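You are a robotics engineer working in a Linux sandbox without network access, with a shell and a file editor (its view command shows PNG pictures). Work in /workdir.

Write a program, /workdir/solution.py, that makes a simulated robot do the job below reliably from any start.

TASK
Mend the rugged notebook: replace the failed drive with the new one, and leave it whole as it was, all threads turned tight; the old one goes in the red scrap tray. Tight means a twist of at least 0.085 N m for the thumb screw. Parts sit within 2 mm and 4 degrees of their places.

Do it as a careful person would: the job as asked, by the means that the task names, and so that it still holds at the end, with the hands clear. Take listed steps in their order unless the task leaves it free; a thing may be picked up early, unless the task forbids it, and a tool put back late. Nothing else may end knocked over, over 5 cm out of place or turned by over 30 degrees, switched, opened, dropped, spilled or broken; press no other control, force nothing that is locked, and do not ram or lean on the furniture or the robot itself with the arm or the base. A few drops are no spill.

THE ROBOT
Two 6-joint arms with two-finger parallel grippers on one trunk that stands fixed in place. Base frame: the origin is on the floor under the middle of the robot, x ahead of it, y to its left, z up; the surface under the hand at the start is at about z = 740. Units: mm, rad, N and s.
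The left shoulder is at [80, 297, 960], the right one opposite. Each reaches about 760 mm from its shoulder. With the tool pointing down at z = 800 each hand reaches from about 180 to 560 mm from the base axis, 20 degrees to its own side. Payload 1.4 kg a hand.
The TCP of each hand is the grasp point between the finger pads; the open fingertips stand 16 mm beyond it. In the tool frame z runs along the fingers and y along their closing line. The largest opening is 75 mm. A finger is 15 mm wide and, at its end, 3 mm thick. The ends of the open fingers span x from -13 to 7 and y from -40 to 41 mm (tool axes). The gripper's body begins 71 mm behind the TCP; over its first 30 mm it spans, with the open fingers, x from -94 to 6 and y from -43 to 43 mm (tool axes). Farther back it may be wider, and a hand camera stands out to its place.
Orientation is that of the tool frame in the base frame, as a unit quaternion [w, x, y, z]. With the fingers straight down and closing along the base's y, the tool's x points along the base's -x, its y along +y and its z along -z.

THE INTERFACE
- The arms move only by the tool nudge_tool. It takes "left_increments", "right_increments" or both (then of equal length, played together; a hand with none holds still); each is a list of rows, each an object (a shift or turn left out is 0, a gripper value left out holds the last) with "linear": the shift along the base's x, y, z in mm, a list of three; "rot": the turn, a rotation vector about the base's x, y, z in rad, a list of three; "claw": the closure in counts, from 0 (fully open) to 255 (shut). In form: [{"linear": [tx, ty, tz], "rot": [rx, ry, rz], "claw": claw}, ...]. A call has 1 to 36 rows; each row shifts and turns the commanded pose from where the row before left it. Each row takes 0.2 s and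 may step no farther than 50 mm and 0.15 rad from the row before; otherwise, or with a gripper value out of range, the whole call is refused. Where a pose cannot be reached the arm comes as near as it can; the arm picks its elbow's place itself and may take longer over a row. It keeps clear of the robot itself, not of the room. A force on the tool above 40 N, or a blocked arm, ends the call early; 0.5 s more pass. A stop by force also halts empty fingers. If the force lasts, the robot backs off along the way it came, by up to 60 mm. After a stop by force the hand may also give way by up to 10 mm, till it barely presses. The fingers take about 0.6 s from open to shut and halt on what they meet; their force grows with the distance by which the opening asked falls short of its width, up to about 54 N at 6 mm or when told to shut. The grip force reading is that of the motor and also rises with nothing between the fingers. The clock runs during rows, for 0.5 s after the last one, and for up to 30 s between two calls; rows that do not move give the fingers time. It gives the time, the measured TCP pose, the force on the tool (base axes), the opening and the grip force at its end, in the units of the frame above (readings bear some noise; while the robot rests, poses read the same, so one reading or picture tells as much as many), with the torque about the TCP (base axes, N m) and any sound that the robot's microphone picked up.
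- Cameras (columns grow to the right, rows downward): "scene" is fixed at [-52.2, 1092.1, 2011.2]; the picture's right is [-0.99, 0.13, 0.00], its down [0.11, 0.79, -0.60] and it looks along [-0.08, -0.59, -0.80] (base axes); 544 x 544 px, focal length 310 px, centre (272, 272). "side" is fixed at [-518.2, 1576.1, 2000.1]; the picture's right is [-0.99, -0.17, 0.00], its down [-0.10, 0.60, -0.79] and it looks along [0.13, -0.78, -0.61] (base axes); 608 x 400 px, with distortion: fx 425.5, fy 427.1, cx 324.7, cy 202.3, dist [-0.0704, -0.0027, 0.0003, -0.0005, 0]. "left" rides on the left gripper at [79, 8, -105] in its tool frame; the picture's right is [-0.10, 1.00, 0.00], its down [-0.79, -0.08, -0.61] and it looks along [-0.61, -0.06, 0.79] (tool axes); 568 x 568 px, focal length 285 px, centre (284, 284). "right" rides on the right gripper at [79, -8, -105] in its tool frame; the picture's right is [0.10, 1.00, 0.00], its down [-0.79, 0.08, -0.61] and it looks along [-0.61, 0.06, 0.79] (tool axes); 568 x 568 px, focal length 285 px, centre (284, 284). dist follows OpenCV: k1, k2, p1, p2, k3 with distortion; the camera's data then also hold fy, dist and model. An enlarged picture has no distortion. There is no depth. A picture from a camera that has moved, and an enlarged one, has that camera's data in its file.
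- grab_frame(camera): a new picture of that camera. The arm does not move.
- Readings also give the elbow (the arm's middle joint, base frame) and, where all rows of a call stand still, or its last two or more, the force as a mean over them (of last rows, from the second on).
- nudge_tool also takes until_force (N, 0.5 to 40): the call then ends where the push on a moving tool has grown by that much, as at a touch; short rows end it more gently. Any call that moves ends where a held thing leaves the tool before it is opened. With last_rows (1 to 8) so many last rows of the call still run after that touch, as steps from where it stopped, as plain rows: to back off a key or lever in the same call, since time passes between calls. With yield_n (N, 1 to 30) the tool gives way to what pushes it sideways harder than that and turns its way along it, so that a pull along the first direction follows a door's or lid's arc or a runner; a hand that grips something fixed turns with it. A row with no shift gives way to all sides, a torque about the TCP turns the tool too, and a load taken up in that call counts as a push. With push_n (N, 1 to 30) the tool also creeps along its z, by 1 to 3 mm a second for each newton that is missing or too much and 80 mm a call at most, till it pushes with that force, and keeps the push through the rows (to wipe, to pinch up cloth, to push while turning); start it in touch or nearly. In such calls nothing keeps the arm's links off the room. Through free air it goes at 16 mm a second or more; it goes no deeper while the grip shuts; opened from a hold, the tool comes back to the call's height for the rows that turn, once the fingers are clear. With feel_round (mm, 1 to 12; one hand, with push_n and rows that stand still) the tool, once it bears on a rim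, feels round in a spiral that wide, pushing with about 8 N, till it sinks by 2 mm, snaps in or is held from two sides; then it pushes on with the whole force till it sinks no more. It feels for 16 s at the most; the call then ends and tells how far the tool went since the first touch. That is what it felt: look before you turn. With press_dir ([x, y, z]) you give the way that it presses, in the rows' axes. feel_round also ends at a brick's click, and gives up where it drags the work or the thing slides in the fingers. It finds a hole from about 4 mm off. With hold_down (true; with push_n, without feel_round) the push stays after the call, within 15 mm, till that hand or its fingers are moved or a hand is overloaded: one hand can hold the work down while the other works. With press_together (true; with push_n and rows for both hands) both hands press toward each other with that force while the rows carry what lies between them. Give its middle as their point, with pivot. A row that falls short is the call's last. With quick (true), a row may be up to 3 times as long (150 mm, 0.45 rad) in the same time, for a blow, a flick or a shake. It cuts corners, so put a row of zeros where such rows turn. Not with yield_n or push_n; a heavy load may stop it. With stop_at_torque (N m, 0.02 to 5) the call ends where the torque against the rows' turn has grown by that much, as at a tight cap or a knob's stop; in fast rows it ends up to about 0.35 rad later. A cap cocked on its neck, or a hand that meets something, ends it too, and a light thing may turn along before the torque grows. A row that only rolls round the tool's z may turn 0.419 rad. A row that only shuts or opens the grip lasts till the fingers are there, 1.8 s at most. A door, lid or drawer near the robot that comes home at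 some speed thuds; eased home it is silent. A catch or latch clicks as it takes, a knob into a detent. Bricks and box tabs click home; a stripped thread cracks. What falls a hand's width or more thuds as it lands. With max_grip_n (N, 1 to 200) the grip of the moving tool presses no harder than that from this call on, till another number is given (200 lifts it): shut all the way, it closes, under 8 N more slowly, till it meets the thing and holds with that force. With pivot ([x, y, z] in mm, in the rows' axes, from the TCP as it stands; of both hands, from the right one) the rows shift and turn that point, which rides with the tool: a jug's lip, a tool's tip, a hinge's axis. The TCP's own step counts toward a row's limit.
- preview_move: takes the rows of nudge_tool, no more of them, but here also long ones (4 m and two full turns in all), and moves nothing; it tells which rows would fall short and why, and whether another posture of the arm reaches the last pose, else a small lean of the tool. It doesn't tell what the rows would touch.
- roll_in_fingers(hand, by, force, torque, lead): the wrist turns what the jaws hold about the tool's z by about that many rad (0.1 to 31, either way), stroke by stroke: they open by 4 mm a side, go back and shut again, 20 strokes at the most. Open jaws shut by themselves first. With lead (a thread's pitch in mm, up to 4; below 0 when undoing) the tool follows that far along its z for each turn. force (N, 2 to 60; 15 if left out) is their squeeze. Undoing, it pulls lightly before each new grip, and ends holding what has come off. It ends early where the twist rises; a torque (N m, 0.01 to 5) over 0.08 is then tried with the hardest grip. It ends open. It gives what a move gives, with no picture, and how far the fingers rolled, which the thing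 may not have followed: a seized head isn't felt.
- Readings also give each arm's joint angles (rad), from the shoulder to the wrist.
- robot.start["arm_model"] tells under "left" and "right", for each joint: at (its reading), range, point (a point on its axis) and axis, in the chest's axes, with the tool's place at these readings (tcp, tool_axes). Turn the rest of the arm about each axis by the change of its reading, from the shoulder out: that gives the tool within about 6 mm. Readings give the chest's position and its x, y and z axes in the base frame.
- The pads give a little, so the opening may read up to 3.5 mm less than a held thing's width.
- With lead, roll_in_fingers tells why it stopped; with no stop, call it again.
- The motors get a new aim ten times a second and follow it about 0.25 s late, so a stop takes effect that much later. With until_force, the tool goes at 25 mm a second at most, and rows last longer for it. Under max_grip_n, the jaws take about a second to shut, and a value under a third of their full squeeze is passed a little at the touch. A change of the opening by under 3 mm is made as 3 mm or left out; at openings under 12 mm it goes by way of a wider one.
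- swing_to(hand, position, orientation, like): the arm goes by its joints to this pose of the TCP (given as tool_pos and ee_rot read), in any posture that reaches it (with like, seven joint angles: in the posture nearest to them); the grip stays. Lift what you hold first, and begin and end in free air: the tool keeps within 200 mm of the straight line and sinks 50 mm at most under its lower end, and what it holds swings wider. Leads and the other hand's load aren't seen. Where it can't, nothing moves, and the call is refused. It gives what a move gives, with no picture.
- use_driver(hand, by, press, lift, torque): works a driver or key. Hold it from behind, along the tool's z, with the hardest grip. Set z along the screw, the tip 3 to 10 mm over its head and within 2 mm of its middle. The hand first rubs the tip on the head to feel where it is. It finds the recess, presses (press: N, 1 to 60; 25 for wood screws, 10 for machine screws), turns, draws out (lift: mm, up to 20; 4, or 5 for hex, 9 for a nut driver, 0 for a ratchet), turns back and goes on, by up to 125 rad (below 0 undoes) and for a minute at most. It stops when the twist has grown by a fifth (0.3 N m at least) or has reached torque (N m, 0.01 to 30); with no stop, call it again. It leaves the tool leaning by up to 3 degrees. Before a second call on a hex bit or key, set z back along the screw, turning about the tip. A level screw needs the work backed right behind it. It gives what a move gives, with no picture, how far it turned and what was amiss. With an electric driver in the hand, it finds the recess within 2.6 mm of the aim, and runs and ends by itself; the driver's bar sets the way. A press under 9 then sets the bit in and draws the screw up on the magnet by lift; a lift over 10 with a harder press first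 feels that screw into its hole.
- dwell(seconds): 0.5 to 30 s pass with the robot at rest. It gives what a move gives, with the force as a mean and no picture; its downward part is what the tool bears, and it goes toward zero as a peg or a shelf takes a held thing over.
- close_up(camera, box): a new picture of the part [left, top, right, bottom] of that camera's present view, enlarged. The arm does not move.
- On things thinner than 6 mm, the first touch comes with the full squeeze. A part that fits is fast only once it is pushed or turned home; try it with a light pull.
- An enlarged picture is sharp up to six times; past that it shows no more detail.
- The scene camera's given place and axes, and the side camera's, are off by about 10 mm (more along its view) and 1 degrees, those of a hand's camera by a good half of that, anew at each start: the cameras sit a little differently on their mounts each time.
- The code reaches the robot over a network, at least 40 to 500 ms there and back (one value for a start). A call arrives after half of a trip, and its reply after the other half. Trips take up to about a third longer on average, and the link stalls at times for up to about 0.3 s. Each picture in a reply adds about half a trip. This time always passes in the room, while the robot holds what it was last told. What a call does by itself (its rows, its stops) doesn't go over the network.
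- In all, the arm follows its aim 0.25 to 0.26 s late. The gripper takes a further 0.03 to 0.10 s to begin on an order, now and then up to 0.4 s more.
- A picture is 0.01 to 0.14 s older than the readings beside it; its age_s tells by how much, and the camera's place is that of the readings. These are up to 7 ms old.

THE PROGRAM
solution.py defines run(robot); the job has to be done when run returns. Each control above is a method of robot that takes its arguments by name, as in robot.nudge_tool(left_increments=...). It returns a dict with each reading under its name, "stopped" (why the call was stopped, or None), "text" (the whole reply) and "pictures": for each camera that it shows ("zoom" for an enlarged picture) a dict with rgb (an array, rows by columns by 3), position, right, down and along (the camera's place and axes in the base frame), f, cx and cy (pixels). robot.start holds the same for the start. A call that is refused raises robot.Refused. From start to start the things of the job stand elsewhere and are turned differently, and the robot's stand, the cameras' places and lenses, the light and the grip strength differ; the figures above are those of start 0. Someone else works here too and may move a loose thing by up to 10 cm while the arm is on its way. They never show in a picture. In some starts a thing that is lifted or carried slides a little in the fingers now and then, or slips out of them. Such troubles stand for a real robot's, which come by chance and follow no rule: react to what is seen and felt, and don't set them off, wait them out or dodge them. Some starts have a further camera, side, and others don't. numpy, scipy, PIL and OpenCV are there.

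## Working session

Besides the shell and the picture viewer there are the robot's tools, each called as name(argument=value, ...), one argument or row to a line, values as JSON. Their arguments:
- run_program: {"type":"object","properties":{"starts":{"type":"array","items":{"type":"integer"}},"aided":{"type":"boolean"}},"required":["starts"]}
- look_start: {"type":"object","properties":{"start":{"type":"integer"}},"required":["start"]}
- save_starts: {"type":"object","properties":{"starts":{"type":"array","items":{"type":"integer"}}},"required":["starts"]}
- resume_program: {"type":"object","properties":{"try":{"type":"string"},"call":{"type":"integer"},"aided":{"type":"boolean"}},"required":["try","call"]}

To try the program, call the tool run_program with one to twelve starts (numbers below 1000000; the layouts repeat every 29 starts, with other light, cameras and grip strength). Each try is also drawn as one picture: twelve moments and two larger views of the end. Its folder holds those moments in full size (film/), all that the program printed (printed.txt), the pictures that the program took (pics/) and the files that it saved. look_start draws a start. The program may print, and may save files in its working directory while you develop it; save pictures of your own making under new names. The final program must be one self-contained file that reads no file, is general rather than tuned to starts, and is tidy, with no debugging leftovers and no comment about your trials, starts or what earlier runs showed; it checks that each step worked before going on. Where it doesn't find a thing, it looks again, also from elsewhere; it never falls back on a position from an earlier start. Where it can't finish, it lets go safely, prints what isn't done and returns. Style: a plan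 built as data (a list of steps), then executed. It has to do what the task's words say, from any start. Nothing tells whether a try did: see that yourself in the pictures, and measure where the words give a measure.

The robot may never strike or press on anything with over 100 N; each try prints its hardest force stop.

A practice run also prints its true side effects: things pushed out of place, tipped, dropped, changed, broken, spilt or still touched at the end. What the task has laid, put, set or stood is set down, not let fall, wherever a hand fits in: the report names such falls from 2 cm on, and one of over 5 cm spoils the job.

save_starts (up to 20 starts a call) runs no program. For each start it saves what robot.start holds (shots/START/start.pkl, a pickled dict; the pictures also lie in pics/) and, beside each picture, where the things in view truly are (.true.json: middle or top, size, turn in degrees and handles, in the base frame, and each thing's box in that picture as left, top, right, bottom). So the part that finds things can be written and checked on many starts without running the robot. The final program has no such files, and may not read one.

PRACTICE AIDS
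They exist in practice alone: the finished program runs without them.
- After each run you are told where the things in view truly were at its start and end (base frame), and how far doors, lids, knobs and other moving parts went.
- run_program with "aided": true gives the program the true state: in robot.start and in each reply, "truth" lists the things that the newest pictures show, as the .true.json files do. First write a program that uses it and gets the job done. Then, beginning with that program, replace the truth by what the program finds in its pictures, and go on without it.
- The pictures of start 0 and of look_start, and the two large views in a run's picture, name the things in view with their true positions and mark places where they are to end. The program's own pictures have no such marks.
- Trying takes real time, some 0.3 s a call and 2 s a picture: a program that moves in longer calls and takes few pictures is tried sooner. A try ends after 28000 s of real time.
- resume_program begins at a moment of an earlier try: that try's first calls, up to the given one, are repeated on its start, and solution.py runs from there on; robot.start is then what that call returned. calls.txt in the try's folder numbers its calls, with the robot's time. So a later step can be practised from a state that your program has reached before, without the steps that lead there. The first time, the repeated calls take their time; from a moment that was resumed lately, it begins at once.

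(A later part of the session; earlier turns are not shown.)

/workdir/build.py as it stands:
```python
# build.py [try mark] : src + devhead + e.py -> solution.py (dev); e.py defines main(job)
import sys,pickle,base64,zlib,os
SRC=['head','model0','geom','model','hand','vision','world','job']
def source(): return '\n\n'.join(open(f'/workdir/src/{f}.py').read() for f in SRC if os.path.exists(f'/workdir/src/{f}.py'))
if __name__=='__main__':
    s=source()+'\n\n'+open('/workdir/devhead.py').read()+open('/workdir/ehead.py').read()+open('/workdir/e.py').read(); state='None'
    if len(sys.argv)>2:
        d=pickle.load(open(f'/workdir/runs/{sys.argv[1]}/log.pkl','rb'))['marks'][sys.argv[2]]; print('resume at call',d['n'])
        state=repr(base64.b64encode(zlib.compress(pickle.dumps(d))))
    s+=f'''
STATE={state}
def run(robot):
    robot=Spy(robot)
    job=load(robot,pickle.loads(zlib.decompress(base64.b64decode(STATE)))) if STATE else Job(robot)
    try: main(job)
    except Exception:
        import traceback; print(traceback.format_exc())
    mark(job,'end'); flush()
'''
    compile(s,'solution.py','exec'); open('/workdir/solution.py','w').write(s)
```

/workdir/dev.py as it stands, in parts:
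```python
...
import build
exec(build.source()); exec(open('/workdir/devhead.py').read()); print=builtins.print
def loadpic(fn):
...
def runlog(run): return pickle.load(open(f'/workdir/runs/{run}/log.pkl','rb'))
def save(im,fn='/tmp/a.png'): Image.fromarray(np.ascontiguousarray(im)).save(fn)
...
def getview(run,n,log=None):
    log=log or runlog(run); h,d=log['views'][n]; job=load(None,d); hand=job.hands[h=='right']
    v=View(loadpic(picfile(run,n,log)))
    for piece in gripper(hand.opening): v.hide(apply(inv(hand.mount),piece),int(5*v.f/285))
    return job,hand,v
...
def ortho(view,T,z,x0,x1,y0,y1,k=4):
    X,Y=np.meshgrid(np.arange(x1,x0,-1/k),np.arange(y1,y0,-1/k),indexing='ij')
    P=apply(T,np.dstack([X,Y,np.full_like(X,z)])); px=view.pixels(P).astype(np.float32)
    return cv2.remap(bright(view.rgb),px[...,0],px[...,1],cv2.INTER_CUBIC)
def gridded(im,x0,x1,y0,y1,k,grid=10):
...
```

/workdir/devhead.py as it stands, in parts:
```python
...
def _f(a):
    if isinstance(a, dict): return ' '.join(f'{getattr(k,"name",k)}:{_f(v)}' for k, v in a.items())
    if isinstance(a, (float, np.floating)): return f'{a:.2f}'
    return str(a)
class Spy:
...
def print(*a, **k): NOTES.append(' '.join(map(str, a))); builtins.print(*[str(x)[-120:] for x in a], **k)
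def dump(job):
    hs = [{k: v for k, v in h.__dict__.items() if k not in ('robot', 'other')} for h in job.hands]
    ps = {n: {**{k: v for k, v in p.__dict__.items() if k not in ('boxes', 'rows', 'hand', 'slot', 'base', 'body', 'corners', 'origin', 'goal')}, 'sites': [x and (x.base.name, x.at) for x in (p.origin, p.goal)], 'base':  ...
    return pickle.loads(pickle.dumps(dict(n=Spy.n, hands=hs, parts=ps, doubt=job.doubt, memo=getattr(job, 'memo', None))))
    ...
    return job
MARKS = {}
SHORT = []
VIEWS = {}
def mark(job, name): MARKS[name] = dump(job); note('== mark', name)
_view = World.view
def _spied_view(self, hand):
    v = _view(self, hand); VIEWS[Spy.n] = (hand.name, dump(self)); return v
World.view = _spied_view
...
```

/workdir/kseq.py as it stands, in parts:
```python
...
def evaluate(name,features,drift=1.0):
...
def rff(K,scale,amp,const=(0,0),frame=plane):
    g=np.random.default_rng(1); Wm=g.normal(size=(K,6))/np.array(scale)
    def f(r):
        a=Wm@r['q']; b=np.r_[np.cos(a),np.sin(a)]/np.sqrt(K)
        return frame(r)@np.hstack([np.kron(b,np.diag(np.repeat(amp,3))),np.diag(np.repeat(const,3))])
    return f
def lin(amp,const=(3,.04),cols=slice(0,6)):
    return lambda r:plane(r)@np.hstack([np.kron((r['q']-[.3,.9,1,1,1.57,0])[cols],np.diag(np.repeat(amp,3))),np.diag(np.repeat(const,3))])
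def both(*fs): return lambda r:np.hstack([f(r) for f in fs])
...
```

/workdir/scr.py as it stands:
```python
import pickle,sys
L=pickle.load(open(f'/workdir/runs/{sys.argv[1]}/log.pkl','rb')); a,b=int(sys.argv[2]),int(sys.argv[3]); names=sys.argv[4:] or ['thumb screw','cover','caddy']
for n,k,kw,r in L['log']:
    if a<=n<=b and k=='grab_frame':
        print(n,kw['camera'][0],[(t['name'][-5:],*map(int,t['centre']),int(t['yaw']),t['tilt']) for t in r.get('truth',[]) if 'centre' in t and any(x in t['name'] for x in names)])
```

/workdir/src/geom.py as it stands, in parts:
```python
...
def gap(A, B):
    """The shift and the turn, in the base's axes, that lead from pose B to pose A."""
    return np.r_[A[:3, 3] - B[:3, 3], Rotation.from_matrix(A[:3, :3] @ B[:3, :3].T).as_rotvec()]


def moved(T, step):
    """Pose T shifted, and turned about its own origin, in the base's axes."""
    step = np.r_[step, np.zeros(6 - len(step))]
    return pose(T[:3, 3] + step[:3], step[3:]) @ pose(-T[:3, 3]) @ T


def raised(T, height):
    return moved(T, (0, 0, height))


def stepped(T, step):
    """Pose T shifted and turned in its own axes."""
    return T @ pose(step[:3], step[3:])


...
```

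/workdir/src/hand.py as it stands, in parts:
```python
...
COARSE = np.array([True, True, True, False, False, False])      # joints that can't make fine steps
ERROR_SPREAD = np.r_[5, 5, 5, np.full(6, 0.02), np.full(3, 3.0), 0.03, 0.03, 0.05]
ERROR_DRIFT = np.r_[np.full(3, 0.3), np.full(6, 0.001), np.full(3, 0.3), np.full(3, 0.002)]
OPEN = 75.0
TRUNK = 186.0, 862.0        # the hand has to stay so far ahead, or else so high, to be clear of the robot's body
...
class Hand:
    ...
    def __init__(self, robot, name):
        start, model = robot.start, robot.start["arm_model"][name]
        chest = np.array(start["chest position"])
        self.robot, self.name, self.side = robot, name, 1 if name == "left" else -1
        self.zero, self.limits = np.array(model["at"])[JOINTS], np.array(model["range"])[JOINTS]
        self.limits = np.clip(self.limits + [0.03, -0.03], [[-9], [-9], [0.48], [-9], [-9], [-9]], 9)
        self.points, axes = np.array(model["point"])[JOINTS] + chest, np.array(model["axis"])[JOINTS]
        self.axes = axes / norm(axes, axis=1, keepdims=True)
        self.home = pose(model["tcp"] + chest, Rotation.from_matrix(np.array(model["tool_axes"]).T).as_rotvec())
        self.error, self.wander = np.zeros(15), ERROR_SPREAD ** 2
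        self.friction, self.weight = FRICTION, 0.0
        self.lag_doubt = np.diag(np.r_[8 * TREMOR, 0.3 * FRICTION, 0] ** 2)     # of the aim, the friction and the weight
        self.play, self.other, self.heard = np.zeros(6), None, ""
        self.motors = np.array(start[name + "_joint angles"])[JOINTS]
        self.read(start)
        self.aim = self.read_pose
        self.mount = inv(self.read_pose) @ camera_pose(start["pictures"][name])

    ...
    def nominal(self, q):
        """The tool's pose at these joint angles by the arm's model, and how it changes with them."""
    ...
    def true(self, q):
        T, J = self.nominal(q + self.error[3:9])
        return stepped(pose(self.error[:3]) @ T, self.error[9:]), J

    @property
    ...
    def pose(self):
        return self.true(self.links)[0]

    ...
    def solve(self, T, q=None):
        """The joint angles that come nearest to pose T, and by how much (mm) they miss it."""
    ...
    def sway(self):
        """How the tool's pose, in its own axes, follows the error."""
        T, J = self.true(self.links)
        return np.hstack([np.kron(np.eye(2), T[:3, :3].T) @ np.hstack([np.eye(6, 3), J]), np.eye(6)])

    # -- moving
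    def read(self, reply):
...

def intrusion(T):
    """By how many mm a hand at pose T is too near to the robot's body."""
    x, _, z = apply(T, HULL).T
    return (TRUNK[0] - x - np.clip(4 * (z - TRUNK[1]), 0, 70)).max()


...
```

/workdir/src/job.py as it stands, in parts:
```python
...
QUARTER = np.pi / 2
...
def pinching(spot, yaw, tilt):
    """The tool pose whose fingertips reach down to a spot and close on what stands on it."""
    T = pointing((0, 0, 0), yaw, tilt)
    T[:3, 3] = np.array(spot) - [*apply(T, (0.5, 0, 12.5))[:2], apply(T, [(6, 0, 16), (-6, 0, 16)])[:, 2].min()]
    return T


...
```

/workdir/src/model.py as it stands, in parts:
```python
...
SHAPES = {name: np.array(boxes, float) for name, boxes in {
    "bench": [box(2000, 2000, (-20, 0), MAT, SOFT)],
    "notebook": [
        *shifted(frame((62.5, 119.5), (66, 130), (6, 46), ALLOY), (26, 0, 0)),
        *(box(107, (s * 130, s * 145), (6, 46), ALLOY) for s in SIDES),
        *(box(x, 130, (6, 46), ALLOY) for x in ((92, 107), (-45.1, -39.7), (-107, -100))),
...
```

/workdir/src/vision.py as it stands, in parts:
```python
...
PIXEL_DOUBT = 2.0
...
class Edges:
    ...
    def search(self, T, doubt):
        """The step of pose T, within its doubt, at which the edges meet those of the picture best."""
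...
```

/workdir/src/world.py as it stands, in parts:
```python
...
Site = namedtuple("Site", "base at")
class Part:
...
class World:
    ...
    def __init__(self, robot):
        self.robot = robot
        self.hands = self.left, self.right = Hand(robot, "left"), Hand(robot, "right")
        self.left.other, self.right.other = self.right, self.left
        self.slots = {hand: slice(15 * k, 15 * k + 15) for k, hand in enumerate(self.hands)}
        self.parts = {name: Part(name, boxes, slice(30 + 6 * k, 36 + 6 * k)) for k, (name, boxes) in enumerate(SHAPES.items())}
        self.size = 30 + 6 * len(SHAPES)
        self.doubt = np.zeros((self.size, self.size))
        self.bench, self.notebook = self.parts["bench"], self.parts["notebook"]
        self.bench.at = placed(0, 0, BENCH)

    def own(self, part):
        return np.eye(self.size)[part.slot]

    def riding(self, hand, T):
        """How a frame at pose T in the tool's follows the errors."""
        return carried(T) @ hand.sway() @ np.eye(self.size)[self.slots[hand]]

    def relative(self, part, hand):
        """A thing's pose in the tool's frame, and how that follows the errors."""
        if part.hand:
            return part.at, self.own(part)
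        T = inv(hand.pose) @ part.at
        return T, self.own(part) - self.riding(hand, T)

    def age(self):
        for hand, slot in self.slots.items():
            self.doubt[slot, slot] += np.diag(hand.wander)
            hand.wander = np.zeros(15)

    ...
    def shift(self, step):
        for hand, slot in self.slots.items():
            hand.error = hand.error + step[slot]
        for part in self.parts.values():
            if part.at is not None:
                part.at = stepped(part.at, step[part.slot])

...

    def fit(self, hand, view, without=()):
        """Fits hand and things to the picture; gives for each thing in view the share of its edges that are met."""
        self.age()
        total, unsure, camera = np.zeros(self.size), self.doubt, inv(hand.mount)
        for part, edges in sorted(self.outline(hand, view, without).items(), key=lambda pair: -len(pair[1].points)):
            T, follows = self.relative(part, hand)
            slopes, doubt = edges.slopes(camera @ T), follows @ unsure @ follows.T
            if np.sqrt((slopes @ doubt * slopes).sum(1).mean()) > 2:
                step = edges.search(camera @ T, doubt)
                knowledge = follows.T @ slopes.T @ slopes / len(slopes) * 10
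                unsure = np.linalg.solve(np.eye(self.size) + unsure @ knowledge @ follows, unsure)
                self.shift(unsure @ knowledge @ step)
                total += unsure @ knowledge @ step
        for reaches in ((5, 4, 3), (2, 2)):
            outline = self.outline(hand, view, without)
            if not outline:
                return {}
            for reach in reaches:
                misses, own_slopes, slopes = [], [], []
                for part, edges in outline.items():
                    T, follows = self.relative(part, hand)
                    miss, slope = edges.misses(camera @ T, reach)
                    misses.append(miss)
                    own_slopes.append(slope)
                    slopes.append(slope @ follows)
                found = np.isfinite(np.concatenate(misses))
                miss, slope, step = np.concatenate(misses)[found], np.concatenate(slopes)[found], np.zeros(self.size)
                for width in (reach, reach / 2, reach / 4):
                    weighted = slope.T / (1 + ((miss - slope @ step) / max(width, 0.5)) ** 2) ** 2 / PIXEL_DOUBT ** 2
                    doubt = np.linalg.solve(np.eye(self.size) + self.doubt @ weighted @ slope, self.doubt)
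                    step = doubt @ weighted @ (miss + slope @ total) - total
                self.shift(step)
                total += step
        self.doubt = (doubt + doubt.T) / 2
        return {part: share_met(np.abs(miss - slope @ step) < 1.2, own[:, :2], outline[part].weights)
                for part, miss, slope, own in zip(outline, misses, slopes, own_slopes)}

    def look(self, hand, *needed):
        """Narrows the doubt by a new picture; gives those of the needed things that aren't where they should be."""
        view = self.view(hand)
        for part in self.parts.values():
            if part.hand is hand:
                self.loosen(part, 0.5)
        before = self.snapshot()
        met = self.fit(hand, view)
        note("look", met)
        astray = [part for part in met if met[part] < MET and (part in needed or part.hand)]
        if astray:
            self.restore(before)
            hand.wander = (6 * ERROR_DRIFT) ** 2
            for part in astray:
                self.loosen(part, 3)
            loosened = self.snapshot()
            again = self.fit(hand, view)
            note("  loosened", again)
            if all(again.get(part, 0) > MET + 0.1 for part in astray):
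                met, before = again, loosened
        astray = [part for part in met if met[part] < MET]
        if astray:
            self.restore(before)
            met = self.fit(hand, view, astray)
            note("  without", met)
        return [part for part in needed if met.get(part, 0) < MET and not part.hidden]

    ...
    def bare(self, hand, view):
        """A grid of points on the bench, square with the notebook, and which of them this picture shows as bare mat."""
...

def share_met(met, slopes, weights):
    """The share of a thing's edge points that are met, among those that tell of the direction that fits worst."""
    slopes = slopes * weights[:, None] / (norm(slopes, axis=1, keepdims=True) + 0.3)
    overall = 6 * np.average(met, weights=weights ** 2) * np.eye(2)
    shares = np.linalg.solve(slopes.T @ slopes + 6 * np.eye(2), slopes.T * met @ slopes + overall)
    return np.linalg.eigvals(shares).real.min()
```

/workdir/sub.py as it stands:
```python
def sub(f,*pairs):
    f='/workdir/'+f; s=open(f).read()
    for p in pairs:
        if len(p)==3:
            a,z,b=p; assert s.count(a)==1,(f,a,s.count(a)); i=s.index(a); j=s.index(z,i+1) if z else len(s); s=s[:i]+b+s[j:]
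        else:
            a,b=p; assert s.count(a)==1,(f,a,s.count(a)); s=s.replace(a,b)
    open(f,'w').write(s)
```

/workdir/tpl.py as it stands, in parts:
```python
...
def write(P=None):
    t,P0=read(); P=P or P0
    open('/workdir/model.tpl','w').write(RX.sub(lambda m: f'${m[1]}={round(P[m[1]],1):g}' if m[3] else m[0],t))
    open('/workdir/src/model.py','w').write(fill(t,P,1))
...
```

```bash
cd /workdir && cat > /tmp/q.py <<'E'
exec(open('kseq.py').read().split("if __name__")[0])
tool=lambda r:np.kron(np.eye(2),r['T'][:3,:3]); base=lambda r:np.eye(6)
S=lambda s:[s]*5+[2*s]
for K in (8,14,30): evaluate(f'K{K}',rff(K,S(1.1),(3,.006),(3,.04)),.5)
for d in (.25,.8): evaluate(f'drift{d}',rff(14,S(1.1),(3,.006),(3,.04)),d)
evaluate('tool',rff(14,S(1.1),(3,.006),(0,0),tool),.5); evaluate('base',rff(14,S(1.1),(3,.006),(3,.04),base),.5)
for s in ([2,.7,.7,1,2,3],[1.5,1,.7,1.5,1.5,2],[1,.5,1,1,3,3],[2,1,1,1,1,1.5]): evaluate(f'{s}',rff(20,s,(3,.006),(3,.04)),.5)
for a in ((3,.003),(3,.012),(5,.006)): evaluate(f'{a}',rff(20,[2,.7,.7,1,2,3],a,(3,.04)),.5)
SPREAD=np.r_[5,5,5,np.full(6,1e-4),ERROR_SPREAD[9:]]; evaluate('nojoint',rff(20,[2,.7,.7,1,2,3],(3,.006),(5,.04)),.5);evaluate('nojoint',rff(20,[2,1,1,1,1,1.5],(5,.012),(5,.04)),.5)
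E
python /tmp/q.py
```

```text
K8                       3.2/13/14  1.1/3/3    1.5/4/4    2.9/7/7    1.2/3/3    1.3/4/3    0.9/3/3    2.7/5/4    -434
K14                      2.8/12/9   1.1/3/3    1.3/3/4    2.7/6/6    1.2/3/2    1.2/3/3    0.9/3/3    2.6/4/3    -498
K30                      2.7/11/7   1.1/3/3    1.2/2/4    2.7/6/5    1.2/3/2    1.2/3/3    0.9/3/3    2.2/3/3    -524
drift0.25                2.8/13/12  1.1/3/5    1.4/4/5    2.7/6/8    1.3/2/3    1.3/3/5    0.9/3/4    2.6/5/4    -582
drift0.8                 2.9/12/7   1.1/3/2    1.3/3/3    2.7/6/5    1.2/3/2    1.2/3/2    0.9/3/2    2.7/5/3    -366
tool                     3.2/14/11  1.1/2/4    1.2/3/4    2.9/6/7    1.3/2/3    1.4/3/4    0.9/3/3    2.0/3/4    -434
base                     2.7/12/9   1.1/3/3    1.3/3/4    2.7/6/6    1.3/3/2    1.2/3/3    0.8/3/2    2.0/3/3    -521
[2, 0.7, 0.7, 1, 2, 3]   2.4/10/6   1.1/3/3    1.3/3/4    2.4/5/5    1.3/2/3    1.2/2/4    0.9/3/3    2.4/4/3    -521
[1.5, 1, 0.7, 1.5, 1.5, 2] 2.5/11/6   1.1/3/3    1.2/3/4    2.4/5/5    1.2/3/3    1.2/3/4    0.9/3/3    2.3/4/3    -527
[1, 0.5, 1, 1, 3, 3]     2.5/10/6   1.1/3/3    1.5/4/4    2.5/5/5    1.2/2/2    1.2/3/3    0.9/3/3    3.1/5/3    -534
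[2, 1, 1, 1, 1, 1.5]     2.7/11/8   1.1/3/3    1.2/3/4    2.5/6/5    1.3/3/3    1.2/3/4    0.9/3/3    2.5/4/3    -484
(3, 0.003)               2.4/10/7   1.2/3/4    1.3/3/5    2.4/5/5    1.2/2/3    1.2/3/5    0.9/3/3    2.4/4/4    -491
(3, 0.012)               2.4/9/6    1.1/3/3    1.3/3/4    2.4/5/5    1.3/3/2    1.1/2/3    0.9/3/2    2.4/4/3    -517
(5, 0.006)               2.5/10/5   1.2/3/3    1.3/3/4    2.4/5/4    1.2/2/2    1.3/3/4    0.9/3/3    2.9/5/3    -499
nojoint                  2.8/10/9   1.2/4/4    1.3/3/5    2.4/5/5    1.3/3/4    1.2/2/4    0.9/3/3    3.9/7/4    -463
nojoint                  3.2/12/7   1.3/4/3    1.4/3/3    2.6/5/3    1.4/3/2    1.4/3/3    0.9/3/2    4.0/7/3    -426
```

```bash
cd /workdir && cat > /tmp/q.py <<'E'
exec(open('kseq.py').read().split("if __name__")[0])
base=lambda r:np.eye(6)
def jw(scale,amp):
    c=np.arange(-2,2.6,scale); return lambda r:np.hstack([np.outer(r['J'][:,k],np.exp(-((r['q'][k]-c)/scale)**2)*amp) for k in range(6)])
G=rff(20,[1.5,.6,.7,1,2,3],(3,.007),(3,.04),base)
evaluate('G',G,.5)
for s in (.15,.3,.6):
  for a in (.003,.01): evaluate(f'jw{s} {a}',both(jw(s,a),lin((0,0))),.5)
evaluate('G+jw',both(G,jw(.15,.002)),.5)
evaluate('G14',rff(14,[1.5,.6,.7,1,2,3],(3,.007),(3,.04),base),.5)
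evaluate('G.4',rff(30,[1.5,.35,.4,.7,2,3],(3,.007),(3,.04),base),.5)
evaluate('G+G',both(G,rff(20,[.5,.2,.25,.3,.6,1],(1,.002),(0,0),base)),.3)
E
python /tmp/q.py
```

```text
G                        2.3/9/6    1.1/3/3    1.4/4/4    2.3/5/4    1.3/3/2    1.1/2/3    0.8/3/2    2.2/3/3    -562
jw0.15 0.003             3.5/12/18  1.5/3/6    1.7/4/7    2.6/5/7    1.3/2/4    1.0/2/4    0.9/3/3    2.5/4/4    -259
jw0.15 0.01              3.4/12/15  1.7/4/5    2.5/6/6    2.8/5/5    1.4/3/4    1.2/2/3    0.9/3/3    4.3/7/3    -152
jw0.3 0.003              3.4/12/21  1.4/3/7    1.5/4/8    2.6/5/8    1.4/3/5    1.0/2/5    1.0/3/4    1.9/3/5    -237
jw0.3 0.01               3.4/13/17  1.7/5/6    2.1/6/7    2.5/5/6    1.4/2/5    1.2/3/4    1.0/3/4    3.7/7/4    -190
jw0.6 0.003              3.4/12/25  1.4/3/7    1.5/3/9    2.8/5/11   1.5/3/6    1.0/2/6    1.0/3/5    1.6/2/5    -206
jw0.6 0.01               3.3/13/20  1.4/3/7    1.5/4/8    2.7/6/8    1.5/3/5    1.0/3/5    1.0/3/4    2.0/3/5    -213
G+jw                     2.4/9/5    1.2/3/3    1.4/3/4    2.4/5/4    1.2/2/2    1.0/2/2    0.8/3/2    2.2/3/3    -513
G14                      2.4/9/6    1.1/3/3    1.4/4/4    2.4/5/5    1.3/3/2    1.1/2/3    0.8/3/2    2.5/4/3    -550
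G.4                      2.1/9/4    1.2/3/3    1.3/3/4    2.2/4/3    1.3/2/2    1.0/2/2    0.8/3/2    2.6/4/2    -521
G+G                      2.4/10/5   1.1/3/4    1.4/3/4    2.2/5/3    1.2/2/2    1.0/2/3    0.9/3/3    2.3/4/3    -589
```

```bash
cd /workdir && cat > /tmp/ed.py <<'E'
from sub import sub
sub('src/hand.py',
("ERROR_SPREAD = ","OPEN = 75",
'''# The error of the readings: of each joint, of the tool's mount, and a field that varies smoothly with the posture.
WAVES = np.random.default_rng(1).normal(size=(16, 6)) / [1.5, 0.5, 0.6, 1, 2, 3]
ERROR_SPREAD = np.r_[np.full(6, 0.02), 3, 3, 3, 0.03, 0.03, 0.05, 5, 5, 5, 0.03, 0.03, 0.02, np.tile(np.repeat([0.75, 0.0018], 3), 32)]
ERROR_DRIFT = np.r_[np.full(6, 0.0005), np.repeat([0.25, 0.0012], 3), np.zeros(len(ERROR_SPREAD) - 12)]
'''),
("self.error, self.wander = np.zeros(15), ERROR_SPREAD ** 2","self.error, self.wander = 0 * ERROR_SPREAD, ERROR_SPREAD ** 2"),
('''        T, J = self.nominal(q + self.error[3:9])
        return stepped(pose(self.error[:3]) @ T, self.error[9:]), J
''','''        T, J = self.nominal(q + self.error[:6])
        return stepped(moved(T, waves(q) @ self.error[12:].reshape(-1, 6)), self.error[6:12]), J
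'''),
('''        return np.hstack([np.kron(np.eye(2), T[:3, :3].T) @ np.hstack([np.eye(6, 3), J]), np.eye(6)])
''','''        back = np.kron(np.eye(2), T[:3, :3].T)
        return np.hstack([back @ J, np.eye(6), np.kron(waves(self.links), back)])
'''),
("def intrusion(T):",'''def waves(q):
    return np.r_[1, np.cos(WAVES @ q), np.sin(WAVES @ q)]


def intrusion(T):'''))
sub('src/world.py',
("        self.slots = {hand:","        self.doubt = np.zeros",
'''        count = len(ERROR_SPREAD)
        self.slots = {hand: slice(count * k, count * (k + 1)) for k, hand in enumerate(self.hands)}
        self.parts = {name: Part(name, boxes, slice(2 * count + 6 * k, 2 * count + 6 * k + 6))
                      for k, (name, boxes) in enumerate(SHAPES.items())}
        self.size = 2 * count + 6 * len(SHAPES)
'''),
("hand.wander = np.zeros(15)","hand.wander = 0 * hand.wander"),
("    def fit(self, hand","    def look(self",
'''    def fit(self, hand, view, without=()):
        """Fits hand and things to the picture; gives for each thing in view the share of its edges that are met."""
        self.age()
        total, unsure, camera = np.zeros(self.size), self.doubt, inv(hand.mount)
        for part, edges in sorted(self.outline(hand, view, without).items(), key=lambda pair: -len(pair[1].points)):
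            T, follows = self.relative(part, hand)
            slopes, doubt = edges.slopes(camera @ T), follows @ unsure @ follows.T
            if np.sqrt((slopes @ doubt * slopes).sum(1).mean()) > 2:
                gain = heed(unsure, follows, slopes.T @ slopes / len(slopes) * 10)
                step = gain @ slopes.T @ slopes / len(slopes) * 10 @ edges.search(camera @ T, doubt)
                unsure = unsure - gain @ (slopes.T @ slopes / len(slopes) * 10) @ (follows @ unsure)
                self.shift(step)
                total += step
        for reaches in ((5, 4, 3), (2, 2)):
            outline = self.outline(hand, view, without)
            if not outline:
                return {}
            for reach in reaches:
                poses, follows = zip(*(self.relative(part, hand) for part in outline))
                misses, slopes = zip(*(edges.misses(camera @ T, reach) for edges, T in zip(outline.values(), poses)))
                found, follows = np.isfinite(np.concatenate(misses)), np.vstack(follows)
                miss, slope, step = np.concatenate(misses)[found], block_diag(*slopes)[found], np.zeros(self.size)
                for width in (reach, reach / 2, reach / 4):
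                    weighted = slope.T / (1 + ((miss - slope @ (follows @ step)) / max(width, 0.5)) ** 2) ** 2 / PIXEL_DOUBT ** 2
                    gain = heed(self.doubt, follows, weighted @ slope)
                    step = gain @ (weighted @ (miss + slope @ (follows @ total))) - total
                self.shift(step)
                total += step
        doubt = self.doubt - gain @ (weighted @ slope) @ (follows @ self.doubt)
        self.doubt = (doubt + doubt.T) / 2
        return {part: share_met(np.abs(miss - slope @ own) < 1.2, slope[:, :2], outline[part].weights)
                for part, miss, slope, own in zip(outline, misses, slopes, (follows @ step).reshape(-1, 6))}

'''),
("def share_met(",'''def heed(doubt, follows, knowledge):
    """How all errors answer to evidence on a few quantities that follow them, given how much it tells of those."""
    shared = doubt @ follows.T
    return shared @ inv(np.eye(len(follows)) + knowledge @ follows @ shared)


def share_met('''))
sub('src/world.py',
('''                gain = heed(unsure, follows, slopes.T @ slopes / len(slopes) * 10)
''','''                self.shift(step)
''','''                knowledge = slopes.T @ slopes / len(slopes) * 10
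                gain = heed(unsure, follows, knowledge) @ knowledge
                step, unsure = gain @ edges.search(camera @ T, doubt), unsure - gain @ (follows @ unsure)
'''),
("return np.eye(self.size)[part.slot]","return np.eye(6, self.size, part.slot.start)"),
("hand.sway() @ np.eye(self.size)[self.slots[hand]]","hand.sway() @ np.eye(len(hand.error), self.size, self.slots[hand].start)"),
("(6 * ERROR_DRIFT)","(10 * ERROR_DRIFT)"))
s=open('/workdir/devhead.py').read()
a=s.index('def dump(job)'); b=s.index('MARKS = {}')
s=s[:a]+'''def dump(job, small=False):
    job.age(); doubt=job.doubt; k=len(ERROR_SPREAD)
    if small:
        M=block_diag(job.left.sway(), job.right.sway(), np.eye(job.size-2*k)); doubt=M@doubt@M.T
    hs = [{k: v for k, v in h.__dict__.items() if k not in ('robot', 'other')} for h in job.hands]
    ps = {n: {**{k: v for k, v in p.__dict__.items() if k not in ('boxes', 'rows', 'hand', 'slot', 'base', 'body', 'corners', 'origin', 'goal')}, 'sites': [x and (x.base.name, x.at) for x in (p.origin, p.goal)], 'base': p.base and p.base.name, 'hand': p.hand and p.hand.name, 'slot': p.slot} for n, p in job.parts.items()}
    return pickle.loads(pickle.dumps(dict(n=Spy.n, hands=hs, parts=ps, doubt=doubt, small=small, memo=getattr(job, 'memo', None))))
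def load(robot, d, cls=None):
    job = object.__new__(cls or Job); job.robot = robot; job.hands = []; k=len(ERROR_SPREAD); old=len(d['hands'][0]['error'])==15
    for h in d['hands']:
        H = object.__new__(Hand); H.__dict__.update(pickle.loads(pickle.dumps(h))); H.robot = robot; job.hands.append(H)
    job.slots = {hand: slice(k * i, k * i + k) for i, hand in enumerate(job.hands)}
    job.parts = {name: Part(name, boxes, slice(2*k + 6 * i, 2*k + 6 + 6 * i)) for i, (name, boxes) in enumerate(SHAPES.items())}
    job.size = 2*k + 6 * len(SHAPES); E=np.eye(k,6,-6) if d.get('small') else np.eye(k)[:,[12,13,14,*range(12)]] if old else np.eye(k)
    M = block_diag(E,E,np.eye(job.size-2*k)); job.doubt = M @ d['doubt'] @ M.T
    if old:
        for H in job.hands: H.error=E@H.error; H.wander=E@H.wander+np.r_[np.zeros(15),ERROR_SPREAD[15:]**2]
    for n, p in d['parts'].items():
        P = job.parts[n]
        P.__dict__.update({k: v for k, v in p.items() if k not in ('hand', 'slot', 'base', 'sites')}); P.origin, P.goal = [x and Site(job.parts[x[0]], x[1]) for x in p.get('sites', [None, None])]; P.base = job.parts.get(p.get('base')); P.hand = {None: None, 'left': job.hands[0], 'right': job.hands[1]}[p['hand']]
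    job.left, job.right = job.hands; job.left.other, job.right.other = job.right, job.left; job.bench, job.notebook = job.parts['bench'], job.parts['notebook']
    job.memo = d.get('memo'); Spy.n = d['n']
    return job
'''+s[b:].replace("(hand.name, dump(self))","(hand.name, dump(self, True))").replace("def mark(job, name): MARKS[name] = dump(job); note","def mark(job, name): MARKS[name] = d = dump(job); d['doubt'] = d['doubt'] if name.isdigit() or 'trouble' in name else None; note")
open('/workdir/devhead.py','w').write(s)
E
python /tmp/ed.py && cat > /tmp/q.py <<'E'
exec(open('dev.py').read())
run='040_start20'; L=runlog(run)
for n in (1004,1006,144,157,59):
    job,hand,v=getview(run,n,L); t=time.time(); b=hand.pose; print(n,_f(job.fit(hand,v)),gap(hand.pose,b),round(time.time()-t,2))
L=runlog('040_start4'); job=load(None,L['marks']['6']); H=job.left; C=job.parts['cover']; print(C.at[:3,3],job.notebook.at[:3,3],H.error[:15])
for yaw in(-QUARTER,QUARTER):
  for tilt in (-.3,-.15,0,.15,.25,.35,.45,.55,.65,.8): T=C.at@pinching((0,0,4.8),yaw,tilt); q,m=H.solve(T); q2,m2=H.solve(raised(T,70)); print(round(yaw,1),tilt,round(q[2],2),round(m,1),round(q2[2],2),round(m2,1),end=' | ')
E
python /tmp/q.py; grep -B3 -A2 "fallen short" runs/040_start1/notes.txt | cut -c1-130; grep "stroke" runs/040_start1/notes.txt | tail -3; du -sh runs | tail -1; df -h /workdir | tail -1
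```

```text
1004 notebook:0.66 cover:0.81 old drive:0.70 tray:0.15 block:0.72 right screw:0.65 [ 2.07 -5.86 -7.02  0.01  0.02 -0.  ] 0.35
1006 notebook:0.80 cover:0.86 tray:0.13 left screw:0.98 right screw:0.42 [ 7.03  0.31 -6.72  0.01  0.02 -0.01] 0.41
144 notebook:0.68 cover:0.09 block:0.22 left screw:0.13 right screw:0.03 [ 7.66 -3.48 -2.78 -0.04  0.02 -0.01] 0.32
157 notebook:0.58 cover:0.82 block:0.74 left screw:0.72 right screw:0.90 [ 1.59 -8.21 -3.09  0.01  0.03 -0.  ] 0.32
59 notebook:0.67 cover:0.92 battery:0.97 left screw:0.89 [ 5.45 -5.69 -7.45 -0.01  0.01 -0.01] 0.37
[569.77 208.87 782.46] [543.76 209.28 740.01] [ 0.02 -0.    0.03 -0.07  0.01 -0.    3.91  0.34  1.44 -0.    0.    0.    0.82  0.88  6.95]
-1.6 -0.3 0.48 26.0 0.48 23.1 | -1.6 -0.15 0.48 25.9 0.48 16.8 | -1.6 0 0.48 1.2 0.48 11.3 | -1.6 0.15 0.61 0.0 0.48 7.0 | -1.6 0.25 0.68 0.0 0.48 4.7 | -1.6 0.35 0.73 0.0 0.48 3.1 | -1.6 0.45 0.77 0.0 0.5 1.2 | -1.6 0.55 0.79 0.0 0.51 0.2 | -1.6 0.65 0.79 0.0 0.53 0.0 | -1.6 0.8 0.77 0.0 0.55 0.4 | 1.6 -0.3 0.79 0.0 0.58 0.0 | 1.6 -0.15 0.79 0.0 0.54 0.3 | 1.6 0 0.75 0.0 0.55 3.1 | 1.6 0.15 0.67 0.0 0.48 17.5 | 1.6 0.25 0.58 0.0 0.48 21.4 | 1.6 0.35 0.48 2.5 0.48 25.7 | 1.6 0.45 0.48 5.2 0.48 30.5 | 1.6 0.55 0.48 11.3 0.48 35.5 | 1.6 0.65 0.48 18.0 0.48 40.8 | 1.6 0.8 0.48 28.7 0.48 49.1 | [988]      back [0.32 0.61 0.33]
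[989]   screwed 0 200 12.20 0.22 [-0.77 -0.68 -0.78]
[990] EXTRA left hand out of reach, approached as far as the arm can:row 1 (row 1: the arm can't take that pose from this posture;
the left hand has fallen short
[990] == mark trouble990
[994] stroke 0.25 1.04 -1.96
--
[1003]    short [ 2.79 -1.31  0.68] [-5.9   2.44  0.05]
[1005]   screwed 0.00 22 12.60 0.12 [-0.34  0.66 -1.35]
[1006] EXTRA left hand out of reach, approached as far as the arm can:row 1 (row 1: the arm can't take that pose from this posture
the left hand has fallen short
[1006] == mark trouble1006
[1010] stroke 0.25 1.04 -1.96
[947] stroke 0.25 1.04 -1.96
[994] stroke 0.25 1.04 -1.96
[1010] stroke 0.25 1.04 -1.96
3.0G	runs
/dev/vda        252G  5.8G   76G   8% /
```

```bash
cd /workdir && cat > /tmp/q.py <<'E'
exec(open('dev.py').read())
L=runlog('040_start1'); C={l[0]:l for l in L['log']}; job=load(None,L['marks']['trouble990']); H=job.left
print(H.limits.T, np.array(pickle.load(open('shots/1/start.pkl','rb'))['arm_model']['left']['range']).T)
for n in (987,988,989,990,1005,1006):
    l=C[n]; print(n,l[3]['left_joint angles'],l[3]['left_tool_pos'],len(l[2]['left_increments']),[v for k,v in l[3].items() if 'reach' in k])
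E
python /tmp/q.py; awk '{ if (match($0,/^\[[0-9]+\]/)) c=substr($0,2,RLENGTH-2)+0; if (c>=975 && c<=1037) print }' runs/040_start1/notes.txt | grep "screwed" | cut -c1-70 | sed 's/  */ /g' | tr '\n' '|'
```

```text
[[-2.55 -1.51  0.48 -1.51  0.06 -2.03]
 [ 2.99  2.03  3.02  1.51  3.08  2.03]] [[-2.58 -1.54  0.    0.03 -1.54  0.03 -2.06]
 [ 3.02  2.06  0.    3.05  1.54  3.11  2.06]]
987 [0.466, 1.052, 0.0, 0.918, 1.136, 1.314, -1.456] [508.6, 74.7, 804.6] 27 []
988 [0.457, 1.044, 0.0, 0.929, 1.129, 1.801, 1.51] [510.5, 73.2, 806.8] 14 []
989 [0.469, 1.059, 0.0, 0.902, 1.147, 1.312, -1.452] [508.1, 72.4, 805.3] 26 []
990 [0.466, 1.058, 0.0, 0.902, 1.147, 1.314, -1.45] [509.4, 73.8, 806.0] 14 ["row 1 (row 1: the arm can't take that pose from this posture; short by 0.0 mm and 0.052 rad)"]
1005 [0.464, 1.042, 0.0, 0.941, 1.119, 1.311, -1.47] [508.3, 74.5, 804.2] 27 []
1006 [0.463, 1.042, 0.0, 0.937, 1.131, 1.311, -1.466] [506.9, 76.9, 805.2] 14 ["row 1 (row 1: the arm can't take that pose from this posture; short by 0.0 mm and 0.052 rad)"]
[975] screwed 1.30 22 12.60 0.03 [-1.01 -0.37 -0.58]|[977] screwed 0.97 22 12.80 0.03 [-1.38 -0.46 -1.2 ]|[979] screwed 0.63 22 12.60 0.13 [-0.52 0.32 -1.52]|[981] screwed 0.30 22 12.80 0.07 [ 0.19 2.49 -2.47]|[983] screwed 0.00 22 12.90 0.12 [ 0.5 3.05 -2.19]|[985] screwed 0.00 22 12.90 0.09 [ 0.24 2.59 -2.14]|[987] screwed 0 200 12.20 0.24 [-0.38 1.61 -1.48]|[989] screwed 0 200 12.20 0.22 [-0.77 -0.68 -0.78]|[1005] screwed 0.00 22 12.60 0.12 [-0.34 0.66 -1.35]|[1017] screwed 0.00 22 12.60 0.10 [ 0.98 2.97 -1.04]|[1019] screwed 0 200 12.20 0.08 [ 1.49 2.66 -0.6 ]|[1021] screwed 0 200 12.20 0.05 [ 1.19 2.34 -0.87]|[1023] screwed 0 200 12.20 0.11 [ 0.09 0.08 -0.29]|[1025] screwed 0 200 12.40 0.14 [ 1.19 2.36 -0.87]|[1027] screwed 0 200 12.60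 0.17 [ 0.66 2.39 -1.15]|[1029] screwed 0 200 12.60 0.21 [ 0.58 0.98 -0.91]|[1031] screwed 0 200 12.40 0.25 [ 0.04 0.2 -0.82]|
```

```bash
cd /workdir && cat > /tmp/q.py <<'E'
exec(open('dev.py').read())
ims=[]
for run,ns in (('040_start13',(349,351,353)),):
    L=runlog(run); tot=0
    for n in ns:
        job,H,v=getview(run,n,L); pts,b=job.bare(H,v); tot=tot|b
        im=ortho(v,inv(H.pose@H.mount)@job.notebook.at,0,-260,300,-100,500,1); m=cv2.remap(b*255,*[np.float32((g+600)/4) for g in np.meshgrid(np.arange(300,-260,-1.),np.arange(500,-100,-1.),indexing='ij')],cv2.INTER_NEAREST); im[m>0,1]=200
        ims.append(gridded(im,-260,300,-100,500,1,50))
save(np.hstack(ims))
E
python /tmp/q.py; python scr.py 040_start1 940 1040 "thumb" | tail -12 | cut -c1-150
```

```text
942 l [('screw', 510, 77, 791, 116, 0)]
947 l [('screw', 510, 77, 791, 116, 0)]
950 l [('screw', 510, 77, 791, 116, 0)]
952 l [('screw', 510, 77, 791, 116, 0)]
997 l [('screw', 510, 77, 786, 86, 0)]
999 l [('screw', 510, 77, 786, 86, 0)]
1013 l [('screw', 510, 77, 786, 85, 0)]
1015 l [('screw', 510, 77, 786, 85, 0)]
1035 l [('screw', 510, 77, 786, 36, 0)]
1037 l [('screw', 510, 77, 786, 36, 0)]
1039 l [('screw', 510, 77, 786, 36, 0)]
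```

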